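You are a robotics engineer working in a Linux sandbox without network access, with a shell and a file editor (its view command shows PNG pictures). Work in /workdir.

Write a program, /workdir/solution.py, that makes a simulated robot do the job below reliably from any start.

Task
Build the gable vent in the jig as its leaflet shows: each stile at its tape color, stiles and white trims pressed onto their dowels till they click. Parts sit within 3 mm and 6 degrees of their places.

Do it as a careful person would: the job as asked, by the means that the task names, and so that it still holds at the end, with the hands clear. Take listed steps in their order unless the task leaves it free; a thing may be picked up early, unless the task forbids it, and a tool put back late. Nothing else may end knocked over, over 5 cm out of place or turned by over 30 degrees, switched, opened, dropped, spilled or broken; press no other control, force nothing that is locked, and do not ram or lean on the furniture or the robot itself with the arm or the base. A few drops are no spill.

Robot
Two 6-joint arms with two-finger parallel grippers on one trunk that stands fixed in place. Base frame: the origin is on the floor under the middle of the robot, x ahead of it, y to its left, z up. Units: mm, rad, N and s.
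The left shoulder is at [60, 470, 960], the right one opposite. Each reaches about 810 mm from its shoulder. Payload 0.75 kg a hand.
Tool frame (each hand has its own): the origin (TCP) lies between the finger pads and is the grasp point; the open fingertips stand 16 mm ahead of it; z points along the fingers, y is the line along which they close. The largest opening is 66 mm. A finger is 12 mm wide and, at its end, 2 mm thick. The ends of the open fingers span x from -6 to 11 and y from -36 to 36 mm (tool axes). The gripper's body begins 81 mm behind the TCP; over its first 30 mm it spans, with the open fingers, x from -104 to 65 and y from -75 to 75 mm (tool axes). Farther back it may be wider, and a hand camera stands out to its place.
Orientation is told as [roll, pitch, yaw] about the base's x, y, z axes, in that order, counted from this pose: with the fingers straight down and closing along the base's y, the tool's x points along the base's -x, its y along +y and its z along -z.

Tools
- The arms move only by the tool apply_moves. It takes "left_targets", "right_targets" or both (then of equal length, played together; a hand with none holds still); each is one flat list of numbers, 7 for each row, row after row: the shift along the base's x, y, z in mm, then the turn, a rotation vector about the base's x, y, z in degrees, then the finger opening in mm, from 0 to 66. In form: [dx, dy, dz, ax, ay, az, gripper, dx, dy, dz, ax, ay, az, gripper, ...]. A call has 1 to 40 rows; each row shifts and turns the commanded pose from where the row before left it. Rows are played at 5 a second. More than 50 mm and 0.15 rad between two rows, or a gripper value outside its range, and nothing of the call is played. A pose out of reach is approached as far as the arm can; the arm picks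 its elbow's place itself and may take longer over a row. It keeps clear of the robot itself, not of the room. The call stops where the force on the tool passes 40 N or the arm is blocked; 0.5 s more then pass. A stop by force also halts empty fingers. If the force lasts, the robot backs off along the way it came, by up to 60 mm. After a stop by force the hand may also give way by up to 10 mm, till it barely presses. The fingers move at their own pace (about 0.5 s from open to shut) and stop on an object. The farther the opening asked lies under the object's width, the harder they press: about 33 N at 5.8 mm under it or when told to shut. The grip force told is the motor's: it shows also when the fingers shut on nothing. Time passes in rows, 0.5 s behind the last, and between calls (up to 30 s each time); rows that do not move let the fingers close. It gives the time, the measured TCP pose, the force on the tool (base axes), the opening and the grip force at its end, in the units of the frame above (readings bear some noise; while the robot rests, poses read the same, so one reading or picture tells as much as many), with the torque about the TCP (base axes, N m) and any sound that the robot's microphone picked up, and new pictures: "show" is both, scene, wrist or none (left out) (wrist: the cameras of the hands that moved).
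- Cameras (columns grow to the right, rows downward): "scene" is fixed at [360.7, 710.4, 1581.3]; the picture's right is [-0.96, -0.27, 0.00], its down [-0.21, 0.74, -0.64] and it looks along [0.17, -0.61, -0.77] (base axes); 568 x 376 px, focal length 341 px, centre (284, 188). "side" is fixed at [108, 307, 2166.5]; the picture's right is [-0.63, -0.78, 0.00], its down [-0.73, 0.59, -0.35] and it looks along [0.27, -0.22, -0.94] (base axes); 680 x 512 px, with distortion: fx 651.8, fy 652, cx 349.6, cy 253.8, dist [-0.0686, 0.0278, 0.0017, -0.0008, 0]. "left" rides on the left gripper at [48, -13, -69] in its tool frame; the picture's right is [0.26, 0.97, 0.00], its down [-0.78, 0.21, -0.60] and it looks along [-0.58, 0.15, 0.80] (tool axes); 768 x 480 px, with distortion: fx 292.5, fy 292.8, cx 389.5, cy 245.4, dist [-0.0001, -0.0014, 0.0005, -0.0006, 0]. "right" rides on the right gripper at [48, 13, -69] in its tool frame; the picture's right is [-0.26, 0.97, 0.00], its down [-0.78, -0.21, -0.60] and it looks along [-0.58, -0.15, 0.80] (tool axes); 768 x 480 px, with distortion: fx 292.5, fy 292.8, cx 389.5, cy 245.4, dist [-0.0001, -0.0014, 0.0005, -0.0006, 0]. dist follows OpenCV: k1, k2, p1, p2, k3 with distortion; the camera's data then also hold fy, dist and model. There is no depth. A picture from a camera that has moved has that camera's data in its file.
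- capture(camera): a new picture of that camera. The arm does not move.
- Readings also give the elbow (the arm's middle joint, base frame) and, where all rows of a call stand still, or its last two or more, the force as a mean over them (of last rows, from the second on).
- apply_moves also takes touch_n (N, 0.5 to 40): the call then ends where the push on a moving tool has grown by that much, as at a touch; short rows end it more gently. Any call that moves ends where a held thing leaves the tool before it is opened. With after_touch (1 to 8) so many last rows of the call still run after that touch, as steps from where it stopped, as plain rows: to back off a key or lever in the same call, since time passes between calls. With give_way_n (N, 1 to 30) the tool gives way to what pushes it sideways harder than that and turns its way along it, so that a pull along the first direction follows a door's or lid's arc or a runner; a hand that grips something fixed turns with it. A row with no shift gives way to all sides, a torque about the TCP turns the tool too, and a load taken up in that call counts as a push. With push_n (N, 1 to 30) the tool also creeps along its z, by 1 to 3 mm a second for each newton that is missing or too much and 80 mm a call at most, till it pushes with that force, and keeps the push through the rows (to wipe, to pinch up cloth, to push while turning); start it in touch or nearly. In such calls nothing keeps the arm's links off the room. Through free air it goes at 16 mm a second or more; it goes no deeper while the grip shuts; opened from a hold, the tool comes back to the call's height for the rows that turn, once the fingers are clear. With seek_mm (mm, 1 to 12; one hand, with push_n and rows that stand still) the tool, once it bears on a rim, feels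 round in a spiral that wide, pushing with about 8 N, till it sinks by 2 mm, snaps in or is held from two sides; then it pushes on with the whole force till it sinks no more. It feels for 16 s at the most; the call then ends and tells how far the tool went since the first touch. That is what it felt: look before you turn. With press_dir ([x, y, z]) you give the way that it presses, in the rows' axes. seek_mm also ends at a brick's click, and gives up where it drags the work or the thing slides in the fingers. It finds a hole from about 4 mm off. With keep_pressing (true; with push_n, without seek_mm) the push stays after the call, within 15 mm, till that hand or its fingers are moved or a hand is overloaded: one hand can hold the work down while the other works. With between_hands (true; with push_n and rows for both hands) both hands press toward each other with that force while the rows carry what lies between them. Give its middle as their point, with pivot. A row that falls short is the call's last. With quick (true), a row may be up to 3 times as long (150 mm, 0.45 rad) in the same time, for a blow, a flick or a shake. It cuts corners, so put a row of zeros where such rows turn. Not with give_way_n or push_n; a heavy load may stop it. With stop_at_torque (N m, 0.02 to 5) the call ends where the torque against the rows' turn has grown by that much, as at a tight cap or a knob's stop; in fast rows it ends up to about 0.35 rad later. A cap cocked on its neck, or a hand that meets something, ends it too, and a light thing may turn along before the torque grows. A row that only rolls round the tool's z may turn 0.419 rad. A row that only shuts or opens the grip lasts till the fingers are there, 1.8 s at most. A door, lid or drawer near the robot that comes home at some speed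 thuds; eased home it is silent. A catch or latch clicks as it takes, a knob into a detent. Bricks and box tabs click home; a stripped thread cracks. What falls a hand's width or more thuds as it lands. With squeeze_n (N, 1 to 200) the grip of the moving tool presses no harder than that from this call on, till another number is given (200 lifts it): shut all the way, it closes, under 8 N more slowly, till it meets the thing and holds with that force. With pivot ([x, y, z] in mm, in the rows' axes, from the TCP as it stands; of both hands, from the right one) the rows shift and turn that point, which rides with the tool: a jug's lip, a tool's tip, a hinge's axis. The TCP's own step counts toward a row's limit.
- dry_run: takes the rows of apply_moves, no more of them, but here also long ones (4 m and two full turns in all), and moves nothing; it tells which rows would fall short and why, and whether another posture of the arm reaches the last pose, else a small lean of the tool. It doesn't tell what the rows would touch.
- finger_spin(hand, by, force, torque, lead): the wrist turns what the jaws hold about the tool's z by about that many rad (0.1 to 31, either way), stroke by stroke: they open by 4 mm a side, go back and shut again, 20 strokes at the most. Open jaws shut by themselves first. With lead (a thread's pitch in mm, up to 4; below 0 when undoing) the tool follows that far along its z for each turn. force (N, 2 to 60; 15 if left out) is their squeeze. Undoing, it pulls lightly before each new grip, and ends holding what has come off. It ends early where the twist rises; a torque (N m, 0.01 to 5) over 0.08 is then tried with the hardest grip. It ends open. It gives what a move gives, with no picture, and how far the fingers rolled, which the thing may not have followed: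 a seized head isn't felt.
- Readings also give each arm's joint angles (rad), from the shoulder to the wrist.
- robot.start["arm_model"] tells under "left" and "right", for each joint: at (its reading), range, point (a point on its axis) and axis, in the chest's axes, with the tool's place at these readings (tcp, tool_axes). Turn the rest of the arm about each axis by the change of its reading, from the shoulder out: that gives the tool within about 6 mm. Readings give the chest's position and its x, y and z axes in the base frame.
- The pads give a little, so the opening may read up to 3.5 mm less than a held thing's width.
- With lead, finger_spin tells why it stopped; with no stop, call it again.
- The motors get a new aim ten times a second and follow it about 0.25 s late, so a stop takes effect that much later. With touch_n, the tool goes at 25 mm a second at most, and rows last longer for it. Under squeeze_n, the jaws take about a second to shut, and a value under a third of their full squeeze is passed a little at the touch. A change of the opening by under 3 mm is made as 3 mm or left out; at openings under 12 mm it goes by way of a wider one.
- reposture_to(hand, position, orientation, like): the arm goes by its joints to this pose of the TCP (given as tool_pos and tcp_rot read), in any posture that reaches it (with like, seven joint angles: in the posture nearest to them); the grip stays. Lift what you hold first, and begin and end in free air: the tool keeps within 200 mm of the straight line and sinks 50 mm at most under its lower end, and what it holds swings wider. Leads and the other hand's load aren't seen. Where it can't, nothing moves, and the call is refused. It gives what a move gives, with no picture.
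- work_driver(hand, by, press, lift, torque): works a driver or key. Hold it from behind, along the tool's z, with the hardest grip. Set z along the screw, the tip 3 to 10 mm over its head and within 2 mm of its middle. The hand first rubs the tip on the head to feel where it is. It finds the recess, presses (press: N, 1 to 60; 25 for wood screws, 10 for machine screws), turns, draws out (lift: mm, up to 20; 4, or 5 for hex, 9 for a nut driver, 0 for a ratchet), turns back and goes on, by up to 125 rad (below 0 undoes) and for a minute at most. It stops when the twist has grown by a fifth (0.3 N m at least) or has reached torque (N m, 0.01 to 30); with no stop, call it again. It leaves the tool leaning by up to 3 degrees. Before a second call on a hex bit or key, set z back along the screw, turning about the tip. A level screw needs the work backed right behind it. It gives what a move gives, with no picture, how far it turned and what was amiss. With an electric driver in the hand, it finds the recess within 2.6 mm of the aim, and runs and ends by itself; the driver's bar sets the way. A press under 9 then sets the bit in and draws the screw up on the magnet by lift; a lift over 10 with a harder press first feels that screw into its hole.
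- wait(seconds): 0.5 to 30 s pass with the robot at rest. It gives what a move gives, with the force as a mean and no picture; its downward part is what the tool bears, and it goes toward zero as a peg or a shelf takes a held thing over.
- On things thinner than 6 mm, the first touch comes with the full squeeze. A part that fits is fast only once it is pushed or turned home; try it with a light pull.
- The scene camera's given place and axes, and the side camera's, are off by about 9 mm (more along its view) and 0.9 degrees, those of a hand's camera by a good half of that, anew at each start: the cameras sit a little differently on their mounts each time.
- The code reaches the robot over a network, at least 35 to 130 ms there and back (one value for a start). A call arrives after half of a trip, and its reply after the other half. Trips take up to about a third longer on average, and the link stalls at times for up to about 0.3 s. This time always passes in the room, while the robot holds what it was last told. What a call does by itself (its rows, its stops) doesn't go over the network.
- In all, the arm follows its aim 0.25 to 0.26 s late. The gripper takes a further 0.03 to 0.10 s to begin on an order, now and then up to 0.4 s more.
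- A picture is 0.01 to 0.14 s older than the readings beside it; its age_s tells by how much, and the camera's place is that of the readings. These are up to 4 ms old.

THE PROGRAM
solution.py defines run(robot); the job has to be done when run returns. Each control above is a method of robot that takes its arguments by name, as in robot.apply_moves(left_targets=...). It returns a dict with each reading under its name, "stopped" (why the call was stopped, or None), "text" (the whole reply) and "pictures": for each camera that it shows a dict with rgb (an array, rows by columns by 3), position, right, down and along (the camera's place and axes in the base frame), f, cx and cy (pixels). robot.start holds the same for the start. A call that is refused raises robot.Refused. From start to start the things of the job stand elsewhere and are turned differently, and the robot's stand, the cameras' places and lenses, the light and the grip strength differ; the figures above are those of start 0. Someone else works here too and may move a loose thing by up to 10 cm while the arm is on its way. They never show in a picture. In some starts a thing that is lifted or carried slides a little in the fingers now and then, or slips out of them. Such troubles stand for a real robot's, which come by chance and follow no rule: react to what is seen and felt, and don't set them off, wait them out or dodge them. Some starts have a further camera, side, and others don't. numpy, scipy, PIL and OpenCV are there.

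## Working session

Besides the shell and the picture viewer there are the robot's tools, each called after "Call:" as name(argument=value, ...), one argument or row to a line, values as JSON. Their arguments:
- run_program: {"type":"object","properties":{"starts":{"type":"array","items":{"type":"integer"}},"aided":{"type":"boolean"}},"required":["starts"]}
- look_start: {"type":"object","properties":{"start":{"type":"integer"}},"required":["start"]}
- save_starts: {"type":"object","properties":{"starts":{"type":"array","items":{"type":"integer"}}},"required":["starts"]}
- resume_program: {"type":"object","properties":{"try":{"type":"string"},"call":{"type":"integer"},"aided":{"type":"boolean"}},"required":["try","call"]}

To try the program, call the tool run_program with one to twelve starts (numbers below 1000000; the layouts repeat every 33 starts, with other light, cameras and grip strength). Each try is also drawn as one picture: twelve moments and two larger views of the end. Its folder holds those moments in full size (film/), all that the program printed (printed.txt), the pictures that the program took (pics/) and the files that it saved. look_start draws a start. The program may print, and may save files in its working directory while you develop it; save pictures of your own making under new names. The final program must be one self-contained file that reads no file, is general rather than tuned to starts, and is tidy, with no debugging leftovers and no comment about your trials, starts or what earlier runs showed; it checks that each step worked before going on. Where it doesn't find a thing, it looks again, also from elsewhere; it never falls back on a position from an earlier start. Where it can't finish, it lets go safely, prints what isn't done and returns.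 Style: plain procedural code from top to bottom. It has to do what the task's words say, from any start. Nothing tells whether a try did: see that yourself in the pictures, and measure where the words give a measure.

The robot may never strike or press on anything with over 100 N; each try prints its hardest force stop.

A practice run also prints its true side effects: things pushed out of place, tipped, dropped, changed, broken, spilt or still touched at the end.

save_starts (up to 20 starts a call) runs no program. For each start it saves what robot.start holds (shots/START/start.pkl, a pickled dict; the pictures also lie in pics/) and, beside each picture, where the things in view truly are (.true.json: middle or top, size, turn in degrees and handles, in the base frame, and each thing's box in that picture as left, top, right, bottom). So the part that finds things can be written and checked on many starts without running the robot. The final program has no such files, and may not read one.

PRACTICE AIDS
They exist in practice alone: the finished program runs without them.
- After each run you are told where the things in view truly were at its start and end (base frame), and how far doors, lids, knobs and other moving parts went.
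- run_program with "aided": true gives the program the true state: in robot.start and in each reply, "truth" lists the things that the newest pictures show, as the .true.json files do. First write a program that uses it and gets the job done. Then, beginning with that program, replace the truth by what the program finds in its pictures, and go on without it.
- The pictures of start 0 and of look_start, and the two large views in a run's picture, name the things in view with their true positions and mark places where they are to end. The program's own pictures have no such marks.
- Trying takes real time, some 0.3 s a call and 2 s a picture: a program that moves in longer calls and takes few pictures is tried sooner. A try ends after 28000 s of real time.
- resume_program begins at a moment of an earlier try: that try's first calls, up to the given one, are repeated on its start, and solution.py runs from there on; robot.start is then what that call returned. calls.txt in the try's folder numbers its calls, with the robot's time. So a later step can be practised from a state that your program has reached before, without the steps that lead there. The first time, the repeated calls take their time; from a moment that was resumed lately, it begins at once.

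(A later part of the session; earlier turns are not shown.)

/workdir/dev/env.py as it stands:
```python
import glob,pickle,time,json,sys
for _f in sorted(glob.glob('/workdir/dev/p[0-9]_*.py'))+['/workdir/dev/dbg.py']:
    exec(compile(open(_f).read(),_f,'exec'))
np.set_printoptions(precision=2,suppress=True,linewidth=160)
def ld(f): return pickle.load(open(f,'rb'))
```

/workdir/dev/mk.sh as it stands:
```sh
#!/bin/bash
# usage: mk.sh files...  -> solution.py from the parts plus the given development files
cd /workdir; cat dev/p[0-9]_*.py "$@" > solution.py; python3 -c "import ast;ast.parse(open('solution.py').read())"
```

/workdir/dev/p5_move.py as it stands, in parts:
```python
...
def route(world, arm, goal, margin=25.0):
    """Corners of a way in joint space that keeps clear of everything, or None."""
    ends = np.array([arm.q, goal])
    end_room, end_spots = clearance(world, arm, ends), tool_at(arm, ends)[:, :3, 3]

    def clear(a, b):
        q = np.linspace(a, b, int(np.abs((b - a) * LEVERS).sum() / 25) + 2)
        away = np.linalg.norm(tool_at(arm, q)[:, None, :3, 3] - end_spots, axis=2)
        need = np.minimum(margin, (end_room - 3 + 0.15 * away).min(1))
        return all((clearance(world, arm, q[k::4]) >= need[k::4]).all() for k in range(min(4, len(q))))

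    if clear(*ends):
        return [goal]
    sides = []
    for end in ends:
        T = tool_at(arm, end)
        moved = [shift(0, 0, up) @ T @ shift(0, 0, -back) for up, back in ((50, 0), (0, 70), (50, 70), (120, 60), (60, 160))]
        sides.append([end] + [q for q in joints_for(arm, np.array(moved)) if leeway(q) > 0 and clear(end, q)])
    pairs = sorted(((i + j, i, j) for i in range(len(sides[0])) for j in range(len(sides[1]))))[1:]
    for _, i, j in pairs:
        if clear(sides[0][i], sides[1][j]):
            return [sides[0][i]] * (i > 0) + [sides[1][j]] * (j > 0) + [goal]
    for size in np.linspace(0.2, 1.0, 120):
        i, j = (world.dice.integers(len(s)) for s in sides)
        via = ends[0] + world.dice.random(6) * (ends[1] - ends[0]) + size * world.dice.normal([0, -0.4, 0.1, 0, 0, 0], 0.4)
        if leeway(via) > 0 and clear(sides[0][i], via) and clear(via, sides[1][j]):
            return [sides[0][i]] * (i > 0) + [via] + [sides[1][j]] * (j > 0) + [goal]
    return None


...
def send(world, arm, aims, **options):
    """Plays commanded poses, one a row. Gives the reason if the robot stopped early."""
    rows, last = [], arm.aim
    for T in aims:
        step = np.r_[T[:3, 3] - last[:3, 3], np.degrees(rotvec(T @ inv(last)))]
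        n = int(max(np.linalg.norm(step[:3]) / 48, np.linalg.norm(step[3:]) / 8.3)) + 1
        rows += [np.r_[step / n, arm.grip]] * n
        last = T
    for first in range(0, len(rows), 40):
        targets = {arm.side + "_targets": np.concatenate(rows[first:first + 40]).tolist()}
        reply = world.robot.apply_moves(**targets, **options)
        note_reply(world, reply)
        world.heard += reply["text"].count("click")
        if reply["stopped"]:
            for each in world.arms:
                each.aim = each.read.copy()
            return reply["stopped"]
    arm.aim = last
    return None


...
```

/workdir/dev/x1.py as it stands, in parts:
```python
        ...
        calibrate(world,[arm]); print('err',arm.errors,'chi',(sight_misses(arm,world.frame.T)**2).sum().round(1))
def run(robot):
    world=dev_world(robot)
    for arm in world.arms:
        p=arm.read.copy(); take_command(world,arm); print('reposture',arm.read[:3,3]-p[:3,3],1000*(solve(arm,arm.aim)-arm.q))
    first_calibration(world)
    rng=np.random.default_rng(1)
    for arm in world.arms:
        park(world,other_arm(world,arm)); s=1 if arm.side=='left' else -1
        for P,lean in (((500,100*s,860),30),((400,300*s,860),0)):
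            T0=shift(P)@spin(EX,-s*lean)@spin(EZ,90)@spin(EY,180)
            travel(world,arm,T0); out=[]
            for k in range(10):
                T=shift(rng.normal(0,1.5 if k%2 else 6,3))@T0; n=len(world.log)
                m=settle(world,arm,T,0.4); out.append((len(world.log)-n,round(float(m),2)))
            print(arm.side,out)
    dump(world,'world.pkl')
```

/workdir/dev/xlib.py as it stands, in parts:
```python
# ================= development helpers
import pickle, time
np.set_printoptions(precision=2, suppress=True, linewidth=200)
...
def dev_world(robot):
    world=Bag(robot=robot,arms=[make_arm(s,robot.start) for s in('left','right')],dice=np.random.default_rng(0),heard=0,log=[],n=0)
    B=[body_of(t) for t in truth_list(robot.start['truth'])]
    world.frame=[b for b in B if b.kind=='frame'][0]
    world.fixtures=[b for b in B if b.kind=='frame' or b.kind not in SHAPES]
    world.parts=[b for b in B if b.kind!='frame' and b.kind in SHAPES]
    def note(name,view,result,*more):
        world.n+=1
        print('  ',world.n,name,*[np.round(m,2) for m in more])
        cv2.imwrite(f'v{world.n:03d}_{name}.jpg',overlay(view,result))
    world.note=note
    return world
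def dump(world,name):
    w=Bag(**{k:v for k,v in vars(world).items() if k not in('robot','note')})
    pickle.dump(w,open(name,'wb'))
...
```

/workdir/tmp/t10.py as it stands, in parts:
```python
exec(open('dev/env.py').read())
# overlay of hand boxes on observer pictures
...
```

```bash
cd /workdir; python3 - <<'E'
s=open('dev/p5_move.py').read()
s=s.replace("i, j = (world.dice.integers(len(s)) for s in sides)","i, j = (int(world.dice.integers(len(s))) for s in sides)")
s=s.replace("""        world.heard += reply["text"].count("click")
""","""        world.heard += reply["text"].count("click")
        world.texts.append(reply["text"])
""")
open('dev/p5_move.py','w').write(s)
s=open('dev/xlib.py').read()
s=s.replace("log=[],n=0)","log=[],n=0,texts=[])")
s+='''
def run(robot):
    world=dev_world(robot)
    try: main(world)
    finally: dump(world,'world.pkl')
'''
open('dev/xlib.py','w').write(s)
s=open('dev/x1.py').read()
s=s.replace("def run(robot):\n    world=dev_world(robot)\n","def main(world):\n").replace("    dump(world,'world.pkl')\n","")
open('dev/x1.py','w').write(s)
s=open('dev/xlib.py').read()
s=s.replace("print('  ',world.n,name,*[np.round(m,2) for m in more])","print('  ',world.n,name,*[np.round(m,2) for m in more])").replace("import pickle, time","import pickle, time, builtins\n_LOG=open('log.txt','w',buffering=1)\ndef print(*a): builtins.print(*a,file=_LOG)")
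open('dev/xlib.py','w').write(s)
E
dev/mk.sh dev/xlib.py dev/x1.py
```

```text
(no output)
```

Call:
run_program(
  starts=[7],
  aided=true,
)

```text
start 7: the program ran to its end; ended at 328 s after 315 calls; force stops 0; side effects: none; picture: runs/010_start7/film.png
truly, at the start (base frame, mm): end board middle [481.0, -238.0, 773.0], turned -91.0 degrees; end board middle [515.0, -239.0, 773.0], turned -91.0 degrees; cedar slat middle [311.0, -236.0, 770.0], turned -91.0 degrees; cedar slat middle [345.0, -236.0, 770.0], turned -91.0 degrees; cedar slat middle [379.0, -237.0, 770.0], turned -91.0 degrees; cedar slat middle [413.0, -237.0, 770.0], turned -91.0 degrees; cedar slat middle [447.0, -238.0, 770.0], turned -91.0 degrees; blue taped stile middle [426.0, 241.0, 767.0], turned 0.0 degrees; green taped stile middle [508.0, 288.0, 767.0], turned 2.0 degrees; long trim middle [401.0, 371.0, 749.0], turned -4.0 degrees; long trim middle [568.0, 501.0, 749.0], turned -8.0 degrees; short trim middle [432.0, -420.0, 749.0], turned 176.0 degrees; short trim middle [615.0, -391.0, 749.0], turned -1.0 degrees; slat rack middle [413.0, -237.0, 750.0], turned -91.0 degrees; screen frame middle [430.0, 30.0, 753.0], turned -90.0 degrees; gable vent leaflet middle [698.0, -88.0, 873.0], turned -96.0 degrees
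truly, at the end (base frame, mm): end board middle [481.0, -238.0, 773.0], turned -91.0 degrees; end board middle [515.0, -239.0, 773.0], turned -91.0 degrees; cedar slat middle [311.0, -236.0, 770.0], turned -91.0 degrees; cedar slat middle [345.0, -236.0, 770.0], turned -91.0 degrees; cedar slat middle [379.0, -237.0, 770.0], turned -91.0 degrees; cedar slat middle [413.0, -237.0, 770.0], turned -91.0 degrees; cedar slat middle [447.0, -238.0, 770.0], turned -91.0 degrees; blue taped stile middle [426.0, 241.0, 767.0], turned 0.0 degrees; green taped stile middle [508.0, 288.0, 767.0], turned 2.0 degrees; long trim middle [401.0, 371.0, 749.0], turned -4.0 degrees; long trim middle [568.0, 501.0, 749.0], turned -8.0 degrees; short trim middle [432.0, -420.0, 749.0], turned 176.0 degrees; short trim middle [615.0, -391.0, 749.0], turned -1.0 degrees
```

```bash
cd /workdir; tail -5 runs/010_start7/log.txt; python3 - <<'E'
exec(open('dev/env.py').read())
w=ld('runs/010_start7/world.pkl')
import re
for i,t in enumerate(w.texts):
    if 'short' in t or 'clear' in t: print(i,t[:400].replace('\n',' | '))
print(w.texts[3])
L=w.log
k=[i for i,l in enumerate(L) if l[0]=='left'][12:40]
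prev=None
for i in k:
    s,start,goal,q,aim,way,F,st=L[i]
    print(i,'want',(1000*(goal-start)).round(1),'dcmd',(1000*(aim-prev)).round(1) if prev is not None else '', 'got',(1000*(q-start)).round(1),'lead',(1000*(aim-q)).round(1)); prev=aim
E
```

```text
err [-0.62  0.23  0.01 -0.05 -0.27  0.18  0.37  0.2  -0.4  -0.42 -0.22  0.48 -0.07  0.77 -0.57  0.57  0.1  -0.03] chi 14.5
left [(7, 2.26), (7, 0.33), (7, 0.98), (7, 0.5), (6, 0.39), (7, 0.98), (7, 2.26), (7, 1.71), (7, 4.4), (7, 1.37)]
left [(7, 0.84), (7, 2.78), (7, 0.78), (6, 0.32), (7, 0.99), (7, 1.01), (7, 1.36), (7, 1.01), (7, 1.38), (7, 2.73)]
right [(7, 964.96), (7, 964.77), (7, 976.97), (7, 976.38), (7, 979.59), (7, 983.98), (7, 984.27), (7, 991.06), (7, 1004.37), (7, 1000.6)]
right [(7, 681.2), (7, 769.06), (7, 838.05), (7, 787.82), (7, 783.92), (7, 777.9), (7, 785.65), (7, 761.87), (7, 786.28), (7, 713.02)]
13 time: 63.3 | left_tool_pos: [342.0, 397.9, 1061.2] | left_tcp_rot: [0.003, -0.051, -0.248] | left_wrist_force: [0.2, 0.2, -0.6] | left_ft_torque: [0.03, 0.0, 0.0] | left_opening: 65.9 | left_grip_force: 0.1 | left_joint angles: [0.253, -0.258, 0.0, 1.845, -0.003, 1.506, 0.005] | left_elbow: [42.0, 475.2, 1265.1] | right_tool_pos: [199.3, -52.3, 840.1] | right_tcp_rot: [0.379, -0.462, 1.389] | right_wrist_force: [0.0, 3
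156 time: 192.6 | left_tool_pos: [340.5, 398.9, 1059.3] | left_tcp_rot: [0.0, -0.044, -0.248] | left_wrist_force: [0.5, -0.6, -2.3] | left_ft_torque: [0.03, 0.02, 0.04] | left_opening: 65.9 | left_grip_force: 0.1 | left_joint angles: [0.248, -0.258, 0.0, 1.852, 0.0, 1.506, 0.0] | left_elbow: [41.0, 474.8, 1264.9] | right_tool_pos: [135.0, -685.5, 1255.4] | right_tcp_rot: [2.412, -0.855, 2.784] | right_wrist_force: [-0.2, 0
157 time: 193.4 | left_tool_pos: [340.5, 398.9, 1059.3] | left_tcp_rot: [0.0, -0.044, -0.248] | left_wrist_force: [0.1, 0.4, -1.0] | left_ft_torque: [0.04, 0.03, 0.04] | left_opening: 65.9 | left_grip_force: 0.1 | left_joint angles: [0.248, -0.258, 0.0, 1.852, 0.0, 1.506, 0.0] | left_elbow: [41.0, 474.8, 1264.9] | right_tool_pos: [136.7, -687.0, 1254.0] | right_tcp_rot: [2.407, -0.86, 2.792] | right_wrist_force: [-0.8, -0.
158 time: 195.5 | left_tool_pos: [340.5, 398.9, 1059.4] | left_tcp_rot: [0.0, -0.044, -0.248] | left_wrist_force: [-0.5, 0.4, -0.9] | left_ft_torque: [0.02, -0.04, -0.01] | left_opening: 65.9 | left_grip_force: 0.0 | left_joint angles: [0.248, -0.258, 0.0, 1.85, 0.0, 1.506, 0.0] | left_elbow: [41.0, 474.8, 1264.9] | right_tool_pos: [41.2, -707.4, 1152.1] | right_tcp_rot: [2.6, -0.478, 3.124] | right_wrist_force: [1.0, 1.2,
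159 time: 196.2 | left_tool_pos: [340.5, 398.9, 1059.4] | left_tcp_rot: [0.0, -0.044, -0.248] | left_wrist_force: [-0.1, -0.4, -1.2] | left_ft_torque: [0.02, 0.04, 0.04] | left_opening: 65.9 | left_grip_force: 0.2 | left_joint angles: [0.248, -0.258, 0.0, 1.85, 0.0, 1.506, 0.0] | left_elbow: [41.0, 474.8, 1264.9] | right_tool_pos: [42.0, -707.9, 1152.9] | right_tcp_rot: [2.606, -0.478, 3.124] | right_wrist_force: [0.3, 1.2
160 time: 197.0 | left_tool_pos: [340.5, 398.9, 1059.4] | left_tcp_rot: [0.0, -0.044, -0.248] | left_wrist_force: [-0.8, -0.1, -2.0] | left_ft_torque: [-0.01, 0.01, 0.01] | left_opening: 65.9 | left_grip_force: 0.0 | left_joint angles: [0.248, -0.258, 0.0, 1.85, 0.0, 1.506, 0.0] | left_elbow: [41.0, 474.8, 1264.9] | right_tool_pos: [42.6, -708.3, 1153.5] | right_tcp_rot: [2.615, -0.478, 3.114] | right_wrist_force: [-0.1, 1
161 time: 199.0 | left_tool_pos: [340.5, 398.9, 1059.4] | left_tcp_rot: [0.0, -0.044, -0.248] | left_wrist_force: [-0.2, -0.5, -1.3] | left_ft_torque: [0.03, 0.0, 0.06] | left_opening: 65.9 | left_grip_force: 0.0 | left_joint angles: [0.248, -0.258, 0.0, 1.85, 0.0, 1.506, 0.0] | left_elbow: [41.0, 474.8, 1264.9] | right_tool_pos: [62.6, -898.5, 1124.4] | right_tcp_rot: [2.348, -0.894, 2.547] | right_wrist_force: [-0.2, 3.8
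162 time: 199.8 | left_tool_pos: [340.5, 398.9, 1059.4] | left_tcp_rot: [0.0, -0.044, -0.248] | left_wrist_force: [-0.5, -0.4, -1.0] | left_ft_torque: [0.02, -0.02, 0.03] | left_opening: 65.9 | left_grip_force: 0.0 | left_joint angles: [0.248, -0.258, 0.0, 1.85, 0.0, 1.506, 0.0] | left_elbow: [41.0, 474.8, 1264.9] | right_tool_pos: [63.4, -898.6, 1124.2] | right_tcp_rot: [2.35, -0.897, 2.548] | right_wrist_force: [0.4, 2.6
163 time: 200.6 | left_tool_pos: [340.5, 398.9, 1059.4] | left_tcp_rot: [0.0, -0.044, -0.248] | left_wrist_force: [-0.4, 0.3, -2.0] | left_ft_torque: [0.02, 0.04, 0.05] | left_opening: 65.9 | left_grip_force: 0.0 | left_joint angles: [0.248, -0.258, 0.0, 1.85, 0.0, 1.506, 0.0] | left_elbow: [41.0, 474.8, 1264.9] | right_tool_pos: [61.9, -898.7, 1123.9] | right_tcp_rot: [2.353, -0.895, 2.543] | right_wrist_force: [1.0, 1.9,
164 time: 201.4 | left_tool_pos: [340.5, 398.9, 1059.4] | left_tcp_rot: [0.0, -0.044, -0.248] | left_wrist_force: [-0.8, -0.9, -1.4] | left_ft_torque: [0.0, -0.01, 0.01] | left_opening: 65.9 | left_grip_force: 0.0 | left_joint angles: [0.248, -0.258, 0.0, 1.85, 0.0, 1.506, 0.0] | left_elbow: [41.0, 474.8, 1264.9] | right_tool_pos: [61.3, -898.2, 1124.8] | right_tcp_rot: [2.356, -0.894, 2.538] | right_wrist_force: [0.1, 1.5
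165 time: 202.2 | left_tool_pos: [340.5, 398.9, 1059.4] | left_tcp_rot: [0.0, -0.044, -0.248] | left_wrist_force: [-0.7, 0.2, -0.7] | left_ft_torque: [-0.02, -0.01, 0.01] | left_opening: 65.9 | left_grip_force: 0.1 | left_joint angles: [0.248, -0.258, 0.0, 1.85, 0.0, 1.506, 0.0] | left_elbow: [41.0, 474.8, 1264.9] | right_tool_pos: [59.2, -898.5, 1124.8] | right_tcp_rot: [2.361, -0.897, 2.52] | right_wrist_force: [-0.2, -0
166 time: 202.9 | left_tool_pos: [340.5, 398.9, 1059.4] | left_tcp_rot: [0.0, -0.044, -0.248] | left_wrist_force: [-1.1, -1.0, -0.9] | left_ft_torque: [0.01, 0.0, -0.02] | left_opening: 65.9 | left_grip_force: 0.0 | left_joint angles: [0.248, -0.258, 0.0, 1.85, 0.0, 1.506, 0.0] | left_elbow: [41.0, 474.8, 1264.9] | right_tool_pos: [59.0, -898.5, 1124.8] | right_tcp_rot: [2.365, -0.901, 2.515] | right_wrist_force: [0.7, 0.8
167 time: 203.7 | left_tool_pos: [340.5, 398.9, 1059.4] | left_tcp_rot: [0.0, -0.044, -0.248] | left_wrist_force: [-0.2, -0.4, -2.4] | left_ft_torque: [0.02, 0.02, 0.0] | left_opening: 65.9 | left_grip_force: 0.1 | left_joint angles: [0.248, -0.258, 0.0, 1.85, 0.0, 1.506, 0.0] | left_elbow: [41.0, 474.8, 1264.9] | right_tool_pos: [59.0, -898.6, 1124.6] | right_tcp_rot: [2.365, -0.901, 2.515] | right_wrist_force: [0.2, 1.9,
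168 time: 204.5 | left_tool_pos: [340.6, 398.9, 1059.4] | left_tcp_rot: [0.0, -0.044, -0.248] | left_wrist_force: [0.1, -0.6, -1.5] | left_ft_torque: [0.03, 0.01, 0.01] | left_opening: 65.9 | left_grip_force: 0.1 | left_joint angles: [0.248, -0.258, 0.0, 1.85, 0.0, 1.506, 0.0] | left_elbow: [41.0, 474.8, 1264.9] | right_tool_pos: [56.7, -898.4, 1124.5] | right_tcp_rot: [2.37, -0.906, 2.508] | right_wrist_force: [0.5, 0.9, 
169 time: 205.3 | left_tool_pos: [340.6, 398.9, 1059.4] | left_tcp_rot: [0.0, -0.044, -0.248] | left_wrist_force: [0.0, -0.3, -1.2] | left_ft_torque: [0.07, 0.02, 0.03] | left_opening: 65.9 | left_grip_force: 0.0 | left_joint angles: [0.248, -0.258, 0.0, 1.85, 0.0, 1.506, 0.0] | left_elbow: [41.0, 474.8, 1264.9] | right_tool_pos: [54.1, -899.1, 1123.1] | right_tcp_rot: [2.356, -0.907, 2.508] | right_wrist_force: [-0.2, 0.2
170 time: 206.1 | left_tool_pos: [340.6, 398.9, 1059.4] | left_tcp_rot: [0.0, -0.044, -0.248] | left_wrist_force: [0.4, -1.0, -0.7] | left_ft_torque: [0.03, -0.01, 0.03] | left_opening: 65.9 | left_grip_force: 0.1 | left_joint angles: [0.248, -0.258, 0.0, 1.85, 0.0, 1.506, 0.0] | left_elbow: [41.0, 474.8, 1264.9] | right_tool_pos: [54.0, -899.1, 1123.1] | right_tcp_rot: [2.356, -0.907, 2.508] | right_wrist_force: [1.0, 0.5
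171 time: 206.9 | left_tool_pos: [340.6, 398.9, 1059.4] | left_tcp_rot: [0.0, -0.044, -0.248] | left_wrist_force: [-0.3, -0.7, -1.8] | left_ft_torque: [0.01, 0.0, 0.03] | left_opening: 65.9 | left_grip_force: 0.1 | left_joint angles: [0.248, -0.258, 0.0, 1.85, 0.0, 1.506, 0.0] | left_elbow: [41.0, 474.8, 1264.9] | right_tool_pos: [53.0, -899.0, 1122.9] | right_tcp_rot: [2.367, -0.916, 2.498] | right_wrist_force: [0.1, -0.4
172 time: 207.7 | left_tool_pos: [340.6, 398.9, 1059.4] | left_tcp_rot: [0.0, -0.044, -0.248] | left_wrist_force: [-0.5, 0.0, -1.4] | left_ft_torque: [0.02, -0.02, 0.03] | left_opening: 65.9 | left_grip_force: 0.0 | left_joint angles: [0.248, -0.258, 0.0, 1.85, 0.0, 1.506, 0.0] | left_elbow: [41.0, 474.8, 1264.9] | right_tool_pos: [52.6, -899.0, 1122.9] | right_tcp_rot: [2.368, -0.916, 2.496] | right_wrist_force: [-0.4, -1
173 time: 208.5 | left_tool_pos: [340.6, 398.9, 1059.4] | left_tcp_rot: [0.0, -0.044, -0.248] | left_wrist_force: [0.0, 0.0, -0.6] | left_ft_torque: [0.01, -0.02, 0.0] | left_opening: 65.9 | left_grip_force: 0.0 | left_joint angles: [0.248, -0.258, 0.0, 1.85, 0.0, 1.506, 0.0] | left_elbow: [41.0, 474.8, 1264.9] | right_tool_pos: [52.2, -899.4, 1122.3] | right_tcp_rot: [2.365, -0.922, 2.496] | right_wrist_force: [0.2, 0.0, 
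174 time: 209.3 | left_tool_pos: [340.6, 398.9, 1059.4] | left_tcp_rot: [0.0, -0.044, -0.248] | left_wrist_force: [-0.6, 0.3, -1.7] | left_ft_torque: [-0.01, 0.02, 0.0] | left_opening: 65.9 | left_grip_force: 0.1 | left_joint angles: [0.248, -0.258, 0.0, 1.85, 0.0, 1.506, 0.0] | left_elbow: [41.0, 474.8, 1264.9] | right_tool_pos: [49.0, -900.1, 1120.6] | right_tcp_rot: [2.36, -0.93, 2.491] | right_wrist_force: [1.4, -0.9, 
175 time: 210.0 | left_tool_pos: [340.6, 398.9, 1059.4] | left_tcp_rot: [0.0, -0.044, -0.248] | left_wrist_force: [-0.2, -0.9, -1.1] | left_ft_torque: [-0.02, -0.03, -0.02] | left_opening: 65.9 | left_grip_force: 0.0 | left_joint angles: [0.248, -0.258, 0.0, 1.85, 0.0, 1.506, 0.0] | left_elbow: [41.0, 474.8, 1264.9] | right_tool_pos: [45.8, -900.1, 1120.2] | right_tcp_rot: [2.358, -0.934, 2.478] | right_wrist_force: [0.0, 
176 time: 210.8 | left_tool_pos: [340.6, 398.9, 1059.4] | left_tcp_rot: [0.0, -0.044, -0.248] | left_wrist_force: [-1.3, 0.3, -0.6] | left_ft_torque: [0.01, 0.0, 0.02] | left_opening: 65.9 | left_grip_force: 0.1 | left_joint angles: [0.248, -0.258, 0.0, 1.85, 0.0, 1.506, 0.0] | left_elbow: [41.0, 474.8, 1264.9] | right_tool_pos: [45.7, -899.5, 1121.7] | right_tcp_rot: [2.37, -0.93, 2.47] | right_wrist_force: [-0.1, 1.6, -0
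177 time: 211.6 | left_tool_pos: [340.6, 398.9, 1059.4] | left_tcp_rot: [0.0, -0.044, -0.248] | left_wrist_force: [-0.8, -0.3, -1.5] | left_ft_torque: [0.03, -0.03, 0.0] | left_opening: 65.9 | left_grip_force: 0.1 | left_joint angles: [0.248, -0.258, 0.0, 1.85, 0.0, 1.506, 0.0] | left_elbow: [41.0, 474.8, 1264.9] | right_tool_pos: [44.3, -899.1, 1122.1] | right_tcp_rot: [2.374, -0.93, 2.465] | right_wrist_force: [-0.2, -0.
178 time: 212.4 | left_tool_pos: [340.6, 398.9, 1059.4] | left_tcp_rot: [0.0, -0.044, -0.248] | left_wrist_force: [-0.1, -0.1, -1.1] | left_ft_torque: [0.02, -0.01, 0.05] | left_opening: 65.9 | left_grip_force: 0.1 | left_joint angles: [0.248, -0.258, 0.0, 1.85, 0.0, 1.506, 0.0] | left_elbow: [41.0, 474.8, 1264.9] | right_tool_pos: [44.3, -899.1, 1122.1] | right_tcp_rot: [2.374, -0.93, 2.465] | right_wrist_force: [1.2, 0.0
179 time: 213.2 | left_tool_pos: [340.6, 398.9, 1059.4] | left_tcp_rot: [0.0, -0.044, -0.248] | left_wrist_force: [0.1, -0.2, -1.6] | left_ft_torque: [0.0, 0.0, 0.04] | left_opening: 65.9 | left_grip_force: 0.2 | left_joint angles: [0.248, -0.258, 0.0, 1.85, 0.0, 1.506, 0.0] | left_elbow: [41.0, 474.8, 1264.9] | right_tool_pos: [42.7, -899.2, 1121.7] | right_tcp_rot: [2.388, -0.943, 2.438] | right_wrist_force: [0.1, -1.7, 
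180 time: 214.0 | left_tool_pos: [340.6, 398.9, 1059.4] | left_tcp_rot: [0.0, -0.044, -0.248] | left_wrist_force: [0.0, -1.0, -1.1] | left_ft_torque: [0.03, -0.04, 0.02] | left_opening: 65.9 | left_grip_force: 0.0 | left_joint angles: [0.248, -0.258, 0.0, 1.85, 0.0, 1.506, 0.0] | left_elbow: [41.0, 474.8, 1264.9] | right_tool_pos: [43.0, -899.2, 1121.6] | right_tcp_rot: [2.39, -0.944, 2.438] | right_wrist_force: [0.6, 0.0,
181 time: 214.8 | left_tool_pos: [340.6, 398.9, 1059.4] | left_tcp_rot: [0.0, -0.044, -0.248] | left_wrist_force: [-0.1, 0.2, -1.2] | left_ft_torque: [0.02, 0.02, 0.03] | left_opening: 65.9 | left_grip_force: 0.0 | left_joint angles: [0.248, -0.258, 0.0, 1.85, 0.0, 1.506, 0.0] | left_elbow: [41.0, 474.8, 1264.9] | right_tool_pos: [39.8, -899.7, 1120.7] | right_tcp_rot: [2.383, -0.948, 2.438] | right_wrist_force: [-0.3, 0.8
182 time: 215.6 | left_tool_pos: [340.6, 398.9, 1059.4] | left_tcp_rot: [0.0, -0.044, -0.248] | left_wrist_force: [-0.8, 0.1, -0.9] | left_ft_torque: [0.0, 0.0, 0.03] | left_opening: 65.9 | left_grip_force: 0.1 | left_joint angles: [0.248, -0.258, 0.0, 1.85, 0.0, 1.506, 0.0] | left_elbow: [41.0, 474.8, 1264.9] | right_tool_pos: [39.9, -899.8, 1120.4] | right_tcp_rot: [2.38, -0.95, 2.44] | right_wrist_force: [0.5, -0.1, -1.
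183 time: 216.3 | left_tool_pos: [340.6, 398.9, 1059.4] | left_tcp_rot: [0.0, -0.044, -0.248] | left_wrist_force: [-0.9, 0.2, -2.4] | left_ft_torque: [0.05, 0.01, 0.02] | left_opening: 65.9 | left_grip_force: 0.0 | left_joint angles: [0.248, -0.258, 0.0, 1.85, 0.0, 1.506, 0.0] | left_elbow: [41.0, 474.8, 1264.9] | right_tool_pos: [36.5, -899.6, 1121.0] | right_tcp_rot: [2.379, -0.949, 2.433] | right_wrist_force: [0.0, -0.7
184 time: 217.1 | left_tool_pos: [340.6, 398.9, 1059.4] | left_tcp_rot: [0.0, -0.044, -0.248] | left_wrist_force: [0.9, 0.0, -1.7] | left_ft_torque: [0.05, 0.02, 0.01] | left_opening: 65.9 | left_grip_force: 0.1 | left_joint angles: [0.248, -0.258, 0.0, 1.85, 0.0, 1.506, 0.0] | left_elbow: [41.0, 474.8, 1264.9] | right_tool_pos: [36.0, -898.4, 1123.3] | right_tcp_rot: [2.401, -0.944, 2.412] | right_wrist_force: [-0.2, -0.1
185 time: 217.9 | left_tool_pos: [340.6, 398.9, 1059.4] | left_tcp_rot: [0.0, -0.044, -0.248] | left_wrist_force: [-0.5, -0.1, -1.4] | left_ft_torque: [0.04, -0.01, -0.03] | left_opening: 65.9 | left_grip_force: 0.1 | left_joint angles: [0.248, -0.258, 0.0, 1.85, 0.0, 1.506, 0.0] | left_elbow: [41.0, 474.8, 1264.9] | right_tool_pos: [36.2, -898.7, 1122.3] | right_tcp_rot: [2.396, -0.951, 2.415] | right_wrist_force: [-0.5, 
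186 time: 218.7 | left_tool_pos: [340.6, 398.9, 1059.4] | left_tcp_rot: [0.0, -0.044, -0.248] | left_wrist_force: [0.5, 0.1, -0.5] | left_ft_torque: [0.01, -0.01, 0.01] | left_opening: 65.9 | left_grip_force: 0.0 | left_joint angles: [0.248, -0.258, 0.0, 1.85, 0.0, 1.506, 0.0] | left_elbow: [41.0, 474.8, 1264.9] | right_tool_pos: [34.8, -898.7, 1122.1] | right_tcp_rot: [2.398, -0.951, 2.41] | right_wrist_force: [0.2, 0.0, 
187 time: 219.5 | left_tool_pos: [340.6, 398.9, 1059.4] | left_tcp_rot: [0.0, -0.044, -0.248] | left_wrist_force: [-0.8, 0.2, -1.8] | left_ft_torque: [0.03, 0.01, 0.02] | left_opening: 65.9 | left_grip_force: 0.0 | left_joint angles: [0.248, -0.258, 0.0, 1.85, 0.0, 1.506, 0.0] | left_elbow: [41.0, 474.8, 1264.9] | right_tool_pos: [33.4, -899.7, 1120.2] | right_tcp_rot: [2.386, -0.96, 2.416] | right_wrist_force: [0.3, -0.2,
188 time: 220.3 | left_tool_pos: [340.6, 398.9, 1059.4] | left_tcp_rot: [0.0, -0.044, -0.248] | left_wrist_force: [-0.7, 0.2, -0.7] | left_ft_torque: [0.03, -0.02, 0.04] | left_opening: 65.9 | left_grip_force: 0.1 | left_joint angles: [0.248, -0.258, 0.0, 1.85, 0.0, 1.506, 0.0] | left_elbow: [41.0, 474.8, 1264.9] | right_tool_pos: [31.5, -899.6, 1120.3] | right_tcp_rot: [2.395, -0.967, 2.4] | right_wrist_force: [-0.5, -0.9
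< truncated lines 40-129 >
...w: [41.0, 474.8, 1264.9] | right_tool_pos: [-60.4, -558.2, 1386.5] | right_tcp_rot: [-2.678, -0.318, -0.096] | right_wrist_force: [1.8, 0
279 time: 302.7 | left_tool_pos: [340.6, 398.7, 1059.5] | left_tcp_rot: [0.0, -0.044, -0.248] | left_wrist_force: [-0.3, -0.4, -0.3] | left_ft_torque: [0.0, 0.01, 0.06] | left_opening: 65.9 | left_grip_force: 0.1 | left_joint angles: [0.248, -0.258, 0.0, 1.85, 0.0, 1.506, 0.0] | left_elbow: [41.0, 474.8, 1264.9] | right_tool_pos: [-60.0, -558.0, 1386.7] | right_tcp_rot: [-2.679, -0.316, -0.091] | right_wrist_force: [0.4, 0
280 time: 303.5 | left_tool_pos: [340.6, 398.7, 1059.5] | left_tcp_rot: [0.0, -0.044, -0.248] | left_wrist_force: [-0.4, -0.4, -0.4] | left_ft_torque: [-0.01, 0.0, 0.01] | left_opening: 65.9 | left_grip_force: 0.0 | left_joint angles: [0.248, -0.258, 0.0, 1.85, 0.0, 1.506, 0.0] | left_elbow: [41.0, 474.8, 1264.9] | right_tool_pos: [-60.3, -557.7, 1386.6] | right_tcp_rot: [-2.679, -0.317, -0.091] | right_wrist_force: [-0.2,
281 time: 304.3 | left_tool_pos: [340.6, 398.7, 1059.5] | left_tcp_rot: [0.0, -0.044, -0.248] | left_wrist_force: [0.9, -0.1, -0.2] | left_ft_torque: [0.02, -0.02, 0.04] | left_opening: 65.9 | left_grip_force: 0.1 | left_joint angles: [0.248, -0.258, 0.0, 1.85, 0.0, 1.506, 0.0] | left_elbow: [41.0, 474.8, 1264.9] | right_tool_pos: [-60.3, -557.7, 1386.6] | right_tcp_rot: [-2.679, -0.317, -0.091] | right_wrist_force: [1.1, 
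282 time: 305.1 | left_tool_pos: [340.6, 398.7, 1059.5] | left_tcp_rot: [0.0, -0.044, -0.248] | left_wrist_force: [-0.4, 0.2, -1.8] | left_ft_torque: [0.05, -0.01, 0.03] | left_opening: 65.9 | left_grip_force: 0.1 | left_joint angles: [0.248, -0.258, 0.0, 1.85, 0.0, 1.506, 0.0] | left_elbow: [41.0, 474.8, 1264.9] | right_tool_pos: [-56.8, -555.7, 1387.6] | right_tcp_rot: [-2.683, -0.33, -0.103] | right_wrist_force: [-0.6, 
283 time: 305.8 | left_tool_pos: [340.6, 398.7, 1059.5] | left_tcp_rot: [0.0, -0.044, -0.248] | left_wrist_force: [-0.7, -0.1, -1.1] | left_ft_torque: [0.03, 0.03, 0.01] | left_opening: 65.9 | left_grip_force: 0.0 | left_joint angles: [0.248, -0.258, 0.0, 1.85, 0.0, 1.506, 0.0] | left_elbow: [41.0, 474.8, 1264.9] | right_tool_pos: [-56.0, -554.5, 1388.1] | right_tcp_rot: [-2.684, -0.342, -0.119] | right_wrist_force: [0.2, 
284 time: 306.6 | left_tool_pos: [340.6, 398.7, 1059.5] | left_tcp_rot: [0.0, -0.044, -0.248] | left_wrist_force: [0.4, -1.0, -1.5] | left_ft_torque: [0.0, 0.02, 0.04] | left_opening: 65.9 | left_grip_force: 0.0 | left_joint angles: [0.248, -0.258, 0.0, 1.85, 0.0, 1.506, 0.0] | left_elbow: [41.0, 474.8, 1264.9] | right_tool_pos: [-51.8, -551.9, 1387.7] | right_tcp_rot: [-2.677, -0.367, -0.152] | right_wrist_force: [-0.1, 0
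285 time: 307.4 | left_tool_pos: [340.6, 398.7, 1059.5] | left_tcp_rot: [0.0, -0.044, -0.248] | left_wrist_force: [-0.7, 0.0, -0.8] | left_ft_torque: [0.03, -0.01, 0.0] | left_opening: 65.9 | left_grip_force: 0.1 | left_joint angles: [0.248, -0.258, 0.0, 1.85, 0.0, 1.506, 0.0] | left_elbow: [41.0, 474.8, 1264.9] | right_tool_pos: [-49.8, -552.6, 1385.9] | right_tcp_rot: [-2.644, -0.417, -0.195] | right_wrist_force: [-0.2, 
286 time: 308.2 | left_tool_pos: [340.6, 398.7, 1059.5] | left_tcp_rot: [0.0, -0.044, -0.248] | left_wrist_force: [-0.4, -1.2, -1.8] | left_ft_torque: [-0.01, 0.05, 0.01] | left_opening: 65.9 | left_grip_force: 0.1 | left_joint angles: [0.248, -0.258, 0.0, 1.85, 0.0, 1.506, 0.0] | left_elbow: [41.0, 474.8, 1264.9] | right_tool_pos: [-48.8, -553.6, 1382.4] | right_tcp_rot: [-2.616, -0.447, -0.21] | right_wrist_force: [0.2, 
287 time: 309.9 | left_tool_pos: [340.6, 398.7, 1059.5] | left_tcp_rot: [0.0, -0.044, -0.248] | left_wrist_force: [-0.8, -0.4, -1.0] | left_ft_torque: [0.03, 0.02, 0.05] | left_opening: 65.9 | left_grip_force: 0.0 | left_joint angles: [0.248, -0.258, 0.0, 1.85, 0.0, 1.506, 0.0] | left_elbow: [41.0, 474.8, 1264.9] | right_tool_pos: [-9.5, -525.0, 1413.8] | right_tcp_rot: [-2.276, -0.658, -0.717] | right_wrist_force: [-1.3, 
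288 time: 311.9 | left_tool_pos: [340.6, 398.7, 1059.5] | left_tcp_rot: [0.0, -0.044, -0.248] | left_wrist_force: [-0.7, 0.1, -0.9] | left_ft_torque: [0.02, 0.01, 0.01] | left_opening: 65.9 | left_grip_force: 0.0 | left_joint angles: [0.248, -0.258, 0.0, 1.85, 0.0, 1.506, 0.0] | left_elbow: [41.0, 474.8, 1264.9] | right_tool_pos: [-68.8, -401.9, 1409.1] | right_tcp_rot: [-2.232, -0.176, -1.143] | right_wrist_force: [-0.1, 
289 time: 313.4 | left_tool_pos: [340.6, 398.7, 1059.6] | left_tcp_rot: [0.0, -0.044, -0.248] | left_wrist_force: [-0.7, 0.0, -1.3] | left_ft_torque: [0.02, -0.02, 0.01] | left_opening: 65.9 | left_grip_force: 0.0 | left_joint angles: [0.248, -0.258, 0.0, 1.85, 0.0, 1.506, 0.0] | left_elbow: [41.0, 474.8, 1264.9] | right_tool_pos: [-65.2, -505.8, 1417.1] | right_tcp_rot: [-2.239, -0.311, -1.028] | right_wrist_force: [0.7, 
290 time: 314.2 | left_tool_pos: [340.6, 398.7, 1059.6] | left_tcp_rot: [0.0, -0.044, -0.248] | left_wrist_force: [-0.7, -0.4, -1.7] | left_ft_torque: [-0.03, -0.01, 0.01] | left_opening: 65.9 | left_grip_force: 0.0 | left_joint angles: [0.248, -0.258, 0.0, 1.85, 0.0, 1.506, 0.0] | left_elbow: [41.0, 474.8, 1264.9] | right_tool_pos: [-63.7, -506.1, 1419.4] | right_tcp_rot: [-2.257, -0.314, -1.023] | right_wrist_force: [1.0
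291 time: 315.0 | left_tool_pos: [340.6, 398.7, 1059.6] | left_tcp_rot: [0.0, -0.044, -0.248] | left_wrist_force: [-0.5, 0.0, -1.6] | left_ft_torque: [0.01, -0.01, 0.02] | left_opening: 65.9 | left_grip_force: 0.0 | left_joint angles: [0.248, -0.258, 0.0, 1.85, 0.0, 1.506, 0.0] | left_elbow: [41.0, 474.8, 1264.9] | right_tool_pos: [-64.1, -504.8, 1419.4] | right_tcp_rot: [-2.259, -0.326, -1.021] | right_wrist_force: [0.2, 
292 time: 315.9 | left_tool_pos: [340.6, 398.7, 1059.6] | left_tcp_rot: [0.0, -0.044, -0.248] | left_wrist_force: [-0.3, -0.2, -0.2] | left_ft_torque: [-0.02, 0.0, 0.02] | left_opening: 65.9 | left_grip_force: 0.0 | left_joint angles: [0.248, -0.258, 0.0, 1.85, 0.0, 1.506, 0.0] | left_elbow: [41.0, 474.8, 1264.9] | right_tool_pos: [-65.1, -503.9, 1419.1] | right_tcp_rot: [-2.259, -0.328, -1.023] | right_wrist_force: [0.4, 
293 time: 316.8 | left_tool_pos: [340.6, 398.7, 1059.6] | left_tcp_rot: [0.0, -0.044, -0.248] | left_wrist_force: [0.1, -0.3, -1.0] | left_ft_torque: [-0.02, 0.04, 0.04] | left_opening: 65.9 | left_grip_force: 0.1 | left_joint angles: [0.248, -0.258, 0.0, 1.85, 0.0, 1.506, 0.0] | left_elbow: [41.0, 474.8, 1264.9] | right_tool_pos: [-63.5, -506.3, 1420.0] | right_tcp_rot: [-2.265, -0.328, -1.004] | right_wrist_force: [1.5, 
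294 time: 317.6 | left_tool_pos: [340.6, 398.7, 1059.6] | left_tcp_rot: [0.0, -0.044, -0.248] | left_wrist_force: [-0.1, 0.3, -1.6] | left_ft_torque: [0.05, -0.03, 0.03] | left_opening: 65.9 | left_grip_force: 0.1 | left_joint angles: [0.248, -0.258, 0.0, 1.85, 0.0, 1.506, 0.0] | left_elbow: [41.0, 474.8, 1264.9] | right_tool_pos: [-63.5, -506.3, 1420.0] | right_tcp_rot: [-2.265, -0.328, -1.004] | right_wrist_force: [1.0, 
295 time: 318.5 | left_tool_pos: [340.6, 398.7, 1059.6] | left_tcp_rot: [0.0, -0.044, -0.248] | left_wrist_force: [-0.8, -1.1, -1.0] | left_ft_torque: [-0.01, -0.01, 0.05] | left_opening: 65.9 | left_grip_force: 0.0 | left_joint angles: [0.248, -0.258, 0.0, 1.85, 0.0, 1.506, 0.0] | left_elbow: [41.0, 474.8, 1264.9] | right_tool_pos: [-65.5, -508.6, 1419.1] | right_tcp_rot: [-2.252, -0.327, -1.0] | right_wrist_force: [0.4, 
296 time: 320.2 | left_tool_pos: [340.6, 398.7, 1059.6] | left_tcp_rot: [0.0, -0.044, -0.248] | left_wrist_force: [-0.1, -0.2, -1.2] | left_ft_torque: [0.03, -0.02, 0.03] | left_opening: 65.9 | left_grip_force: 0.1 | left_joint angles: [0.248, -0.258, 0.0, 1.85, 0.0, 1.506, 0.0] | left_elbow: [41.0, 474.8, 1264.9] | right_tool_pos: [-85.8, -528.0, 1388.2] | right_tcp_rot: [-2.281, -0.265, -0.754] | right_wrist_force: [0.2,
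297 time: 321.6 | left_tool_pos: [340.6, 398.7, 1059.6] | left_tcp_rot: [0.0, -0.044, -0.248] | left_wrist_force: [-0.8, -0.1, -1.8] | left_ft_torque: [0.03, -0.01, 0.02] | left_opening: 65.9 | left_grip_force: 0.1 | left_joint angles: [0.248, -0.258, 0.0, 1.85, 0.0, 1.506, 0.0] | left_elbow: [41.0, 474.8, 1264.9] | right_tool_pos: [-121.3, -551.5, 1415.7] | right_tcp_rot: [-2.347, -0.243, -0.885] | right_wrist_force: [1.0
298 time: 324.1 | left_tool_pos: [340.6, 398.7, 1059.6] | left_tcp_rot: [0.0, -0.044, -0.248] | left_wrist_force: [-0.2, 0.4, -1.5] | left_ft_torque: [0.01, 0.02, 0.02] | left_opening: 65.9 | left_grip_force: 0.0 | left_joint angles: [0.248, -0.258, 0.0, 1.85, 0.0, 1.506, 0.0] | left_elbow: [41.0, 474.8, 1264.9] | right_tool_pos: [-62.8, -387.3, 1340.0] | right_tcp_rot: [-2.098, -0.454, -1.384] | right_wrist_force: [-1.1, 
299 time: 326.4 | left_tool_pos: [340.6, 398.7, 1059.6] | left_tcp_rot: [0.0, -0.044, -0.248] | left_wrist_force: [-0.8, -0.5, -2.3] | left_ft_torque: [0.02, -0.02, 0.02] | left_opening: 65.9 | left_grip_force: 0.1 | left_joint angles: [0.248, -0.258, 0.0, 1.85, 0.0, 1.506, 0.0] | left_elbow: [41.0, 474.8, 1264.9] | right_tool_pos: [-25.0, -335.6, 1474.6] | right_tcp_rot: [-1.204, -0.302, -1.715] | right_wrist_force: [0.8,
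300 time: 328.0 | left_tool_pos: [340.6, 398.7, 1059.6] | left_tcp_rot: [0.0, -0.044, -0.248] | left_wrist_force: [0.3, 0.2, -0.6] | left_ft_torque: [0.04, -0.01, 0.04] | left_opening: 65.9 | left_grip_force: 0.1 | left_joint angles: [0.248, -0.258, 0.0, 1.85, 0.0, 1.506, 0.0] | left_elbow: [41.0, 474.8, 1264.9] | right_tool_pos: [-26.3, -459.9, 1381.9] | right_tcp_rot: [-0.695, -0.417, -2.058] | right_wrist_force: [0.8, -
time: 13.9
left_tool_pos: [328.8, 80.3, 916.5]
left_tcp_rot: [-0.08, -0.457, -0.321]
left_wrist_force: [-1.0, 3.0, 0.3]
left_ft_torque: [-0.03, 0.0, 0.0]
left_opening: 65.9
left_grip_force: 0.0
left_joint angles: [1.068, 0.246, 0.0, 1.815, -0.372, 0.717, 0.965]
left_elbow: [123.0, 355.0, 1236.2]
right_tool_pos: [342.9, -399.1, 1054.5]
right_tcp_rot: [0.0, -0.023, 0.25]
right_wrist_force: [0.1, 0.1, -2.1]
right_ft_torque: [0.0, -0.03, -0.02]
right_opening: 65.9
right_grip_force: 0.1
right_joint angles: [0.246, -0.237, 0.0, 1.847, 0.0, 1.511, -0.005]
right_elbow: [47.9, -472.9, 1265.9]
left joints allow a turn about the tool's z of: [4.014, -2.094]
chest position: [0.0, -0.1, 960.0]
chest axes: [[1.0, 0.0, 0.0], [0.0, 1.0, 0.0], [0.0, 0.0, 1.0]]
19 want [ 4.1  2.6  0.   0.  -2.1  0. ] dcmd  got [ 7.3 -0.2 -4.   2.1  1.7 -1.2] lead [  4.4 -16.8 -11.   -7.7  -6.2  -0.2]
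20 want [-3.1  2.8  3.9 -1.7 -3.8  0. ] dcmd [-13.1   4.8  18.9  -1.7  -4.1  -0. ] got [ -3.3  -0.8  16.2  -5.4 -15.2   1.5] lead [ -5.5 -11.3  -8.3  -4.    4.9  -1.7]
21 want [  0.    3.5 -12.3   3.7  11.4   0. ] dcmd [  0.    5.5 -27.3   7.7  14.6  -0. ] got [ 0.2  1.4 -4.7 -2.2 11.   2.4] lead [ -5.6  -7.1 -30.9   5.9   8.5  -4.1]
22 want [ 0.   2.2 -7.6  5.9  0.  -3.2] dcmd [  0.    2.2  -7.6   6.3   0.  -11.2] got [ -0.1   5.1 -19.1   8.9   7.7  -7.4] lead [ -5.6 -10.1 -19.5   3.2   0.9  -8. ]
23 want [-10.   -6.5  22.7  -4.5 -18.7   0. ] dcmd [-10.  -26.5  37.7  -8.5 -21.9  -0. ] got [-11.2   0.1  19.7   2.9 -14.3  -2.2] lead [ -4.3 -36.6  -1.4  -8.2  -6.8  -5.7]
24 want [ 1.3 -6.6  3.1 -7.4 -4.4  1.9] dcmd [11.3 -8.6  3.1 -7.8 -4.4  9.9] got [ 2.9 -9.2  6.9 -7.  -9.9  1.2] lead [  4.1 -36.   -5.2  -9.1  -1.3   2.9]
25 want [-1.6  2.7 -3.8  0.   5.5  0. ] dcmd [-11.6  22.7 -18.8   0.    8.7   0. ] got [-1.1 -1.8 -9.2 -3.   8.7 -1.7] lead [ -6.4 -11.5 -14.7  -6.   -1.3   4.7]
26 want [-0.5  4.4  5.5  2.6 -3.2  2.4] dcmd [-0.5  6.4 20.5  6.6 -6.4  2.4] got [-0.4  5.1  7.   0.3 -6.   8.5] lead [ -6.5 -10.2  -1.2   0.2  -1.7  -1.4]
27 want [ 0.  -0.7 -1.5  2.3  2.8 -6. ] dcmd [ -0.  -20.7 -16.5   2.7   6.  -14. ] got [ -2.4  -1.2 -11.5   8.8  10.3 -18.9] lead [ -4.1 -29.7  -6.2  -5.9  -6.    3.5]
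28 want [ 2.3  0.6 10.  -6.6 -7.5 12.9] dcmd [ 12.3  20.6  25.  -10.6 -10.7  20.9] got [  2.5   0.9  18.3  -8.8 -16.1  21.9] lead [  5.7 -10.    0.5  -7.7  -0.5   2.5]
29 want [ 0.  -0.3 -8.3  2.2  8.6 -9. ] dcmd [  0.  -20.3 -23.3   6.2  11.8 -17. ] got [  1.3   1.  -10.2  -0.1  12.1  -7.3] lead [  4.3 -31.4 -12.6  -1.4  -0.8  -7.3]
30 want [  0.7 -11.   14.3   0.9  -4.7   2.2] dcmd [  0.7 -13.   29.3   1.3  -7.9  10.2] got [ 0.1 -9.4 21.8  3.7 -9.8 -1.5] lead [  5.  -34.9  -5.2  -3.7   1.1   4.4]
31 want [ 0.7 -1.5 -7.6 -2.8  5.1  3.7] dcmd [  1.7  -1.5 -22.6  -6.8   8.3   4.5] got [ 1.7 -1.8 -3.7 -7.2  6.9  4.8] lead [  5.  -34.6 -24.1  -3.3   2.5   4.1]
32 want [-1.   0.3 -3.9  4.4 -1.8  0. ] dcmd [-11.   20.3  -3.9   8.4  -5.   -0. ] got [-0.6 -0.2 -6.5  6.7 -4.3  5.2] lead [ -5.4 -14.  -21.4  -1.6   1.8  -1. ]
33 want [-0.4  0.6  2.6 -2.3  2.5 -6.3] dcmd [ -0.4   2.6  17.6  -6.3   5.7 -14.3] got [ -0.9   1.6  -2.3  -0.9   9.2 -11.5] lead [ -5.  -13.1  -1.5  -7.   -1.6  -3.7]
34 want [ 0.5 -1.1  4.9 -1.4 -6.7  5.3] dcmd [ 10.5 -21.1   6.4  -1.4  -9.9  13.3] got [  1.8  -0.9  16.6  -4.1 -16.3   6.9] lead [  3.7 -33.2 -11.7  -4.3   4.8   2.6]
35 want [ -1.3   0.  -11.7   2.7   9.7  -1.6] dcmd [-11.3   0.  -26.7   6.7  12.9  -9.6] got [ -1.8   0.1 -18.3   3.6  15.1  -6. ] lead [ -5.9 -33.3 -20.1  -1.1   2.6  -1. ]
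36 want [ 0.4 -0.2  6.6 -0.8 -5.4  4.4] dcmd [10.4 -0.2 21.6 -4.8 -8.6 12.4] got [-0.9 -0.6  6.5 -1.2 -8.9 11.1] lead [  5.5 -32.9  -5.   -4.7   2.9   0.3]
37 want [ -0.7  19.  -29.7   4.9  12.  -16. ] dcmd [ -9.7  39.  -44.7   8.9  15.2 -24. ] got [  0.6  13.5 -23.6   5.    9.5 -17.2] lead [ -4.8  -7.4 -26.1  -0.7   8.5  -6.5]
38 want [-1.3  5.5 -6.1  0.   2.4  0. ] dcmd [-2.3  5.5 -6.1 -0.   2.4  0. ] got [ -1.4   5.4 -11.5   0.7  10.8  -0.2] lead [ -5.6  -7.3 -20.6  -1.5   0.2  -6.2]
39 want [ 0.   0.   5.5 -0.8 -8.4  0. ] dcmd [  0.   -0.   20.5  -4.8 -11.6   0. ] got [  0.3   1.5  13.2  -3.  -17.4  -0.6] lead [ -5.9  -8.7 -13.3  -3.2   6.1  -5.6]
40 want [ 0.  -1.4 -7.7  2.3  9.1  2.1] dcmd [  0.  -21.4 -22.7   6.3  12.3  10.1] got [ 0.  -0.4 -8.7  3.5 12.6  4.9] lead [ -5.9 -29.7 -27.3  -0.4   5.8  -0.4]
41 want [ 0.  -1.   1.  -1.2 -3.5 -2.8] dcmd [  0.   -1.   16.   -5.2  -6.7 -10.8] got [-0.2 -0.2 -0.3  0.4 -0.4 -6.5] lead [ -5.7 -30.4 -11.   -6.   -0.6  -4.7]
42 want [ 0.  -0.7  1.3 -1.6 -3.1  3.7] dcmd [ 0.  -0.7  2.8 -2.  -3.4 11.7] got [-1.5  0.6 -0.7 -0.4 -2.8  0.6] lead [ -4.2 -31.7  -7.5  -7.6  -1.2   6.5]
43 want [ 1.5 -1.3  2.  -1.2  0.   3.2] dcmd [11.5 -3.3  3.5 -1.2  0.   3.2] got [ 1.3 -0.3  0.3  0.3  3.4  1.8] lead [  6.  -34.7  -4.3  -9.2  -4.7   7.9]
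44 want [ -6.5  -7.7  27.7  -7.9 -23.4   7.7] dcmd [-16.5  -7.7  29.2  -8.3 -23.4   7.7] got [ -5.3  -7.7  26.8 -10.8 -27.1   8. ] lead [ -5.2 -34.7  -1.8  -6.7  -1.    7.6]
45 want [-1.2  0.   0.9  2.8  3.7  0. ] dcmd [-1.2 -0.   0.9  6.8  6.9 -0. ] got [-1.5 -0.9  2.   6.4  6.5  3. ] lead [ -4.9 -33.7  -2.8  -6.3  -0.6   4.6]
46 want [ 0.3  0.9 -1.  -3.6 -2.8 -3.4] dcmd [ 10.3  20.9 -16.   -7.6  -6.  -11.4] got [ 1.   0.1 -6.6 -7.1 -0.7 -3.9] lead [  4.4 -12.9 -12.2  -6.8  -5.9  -2.9]
```

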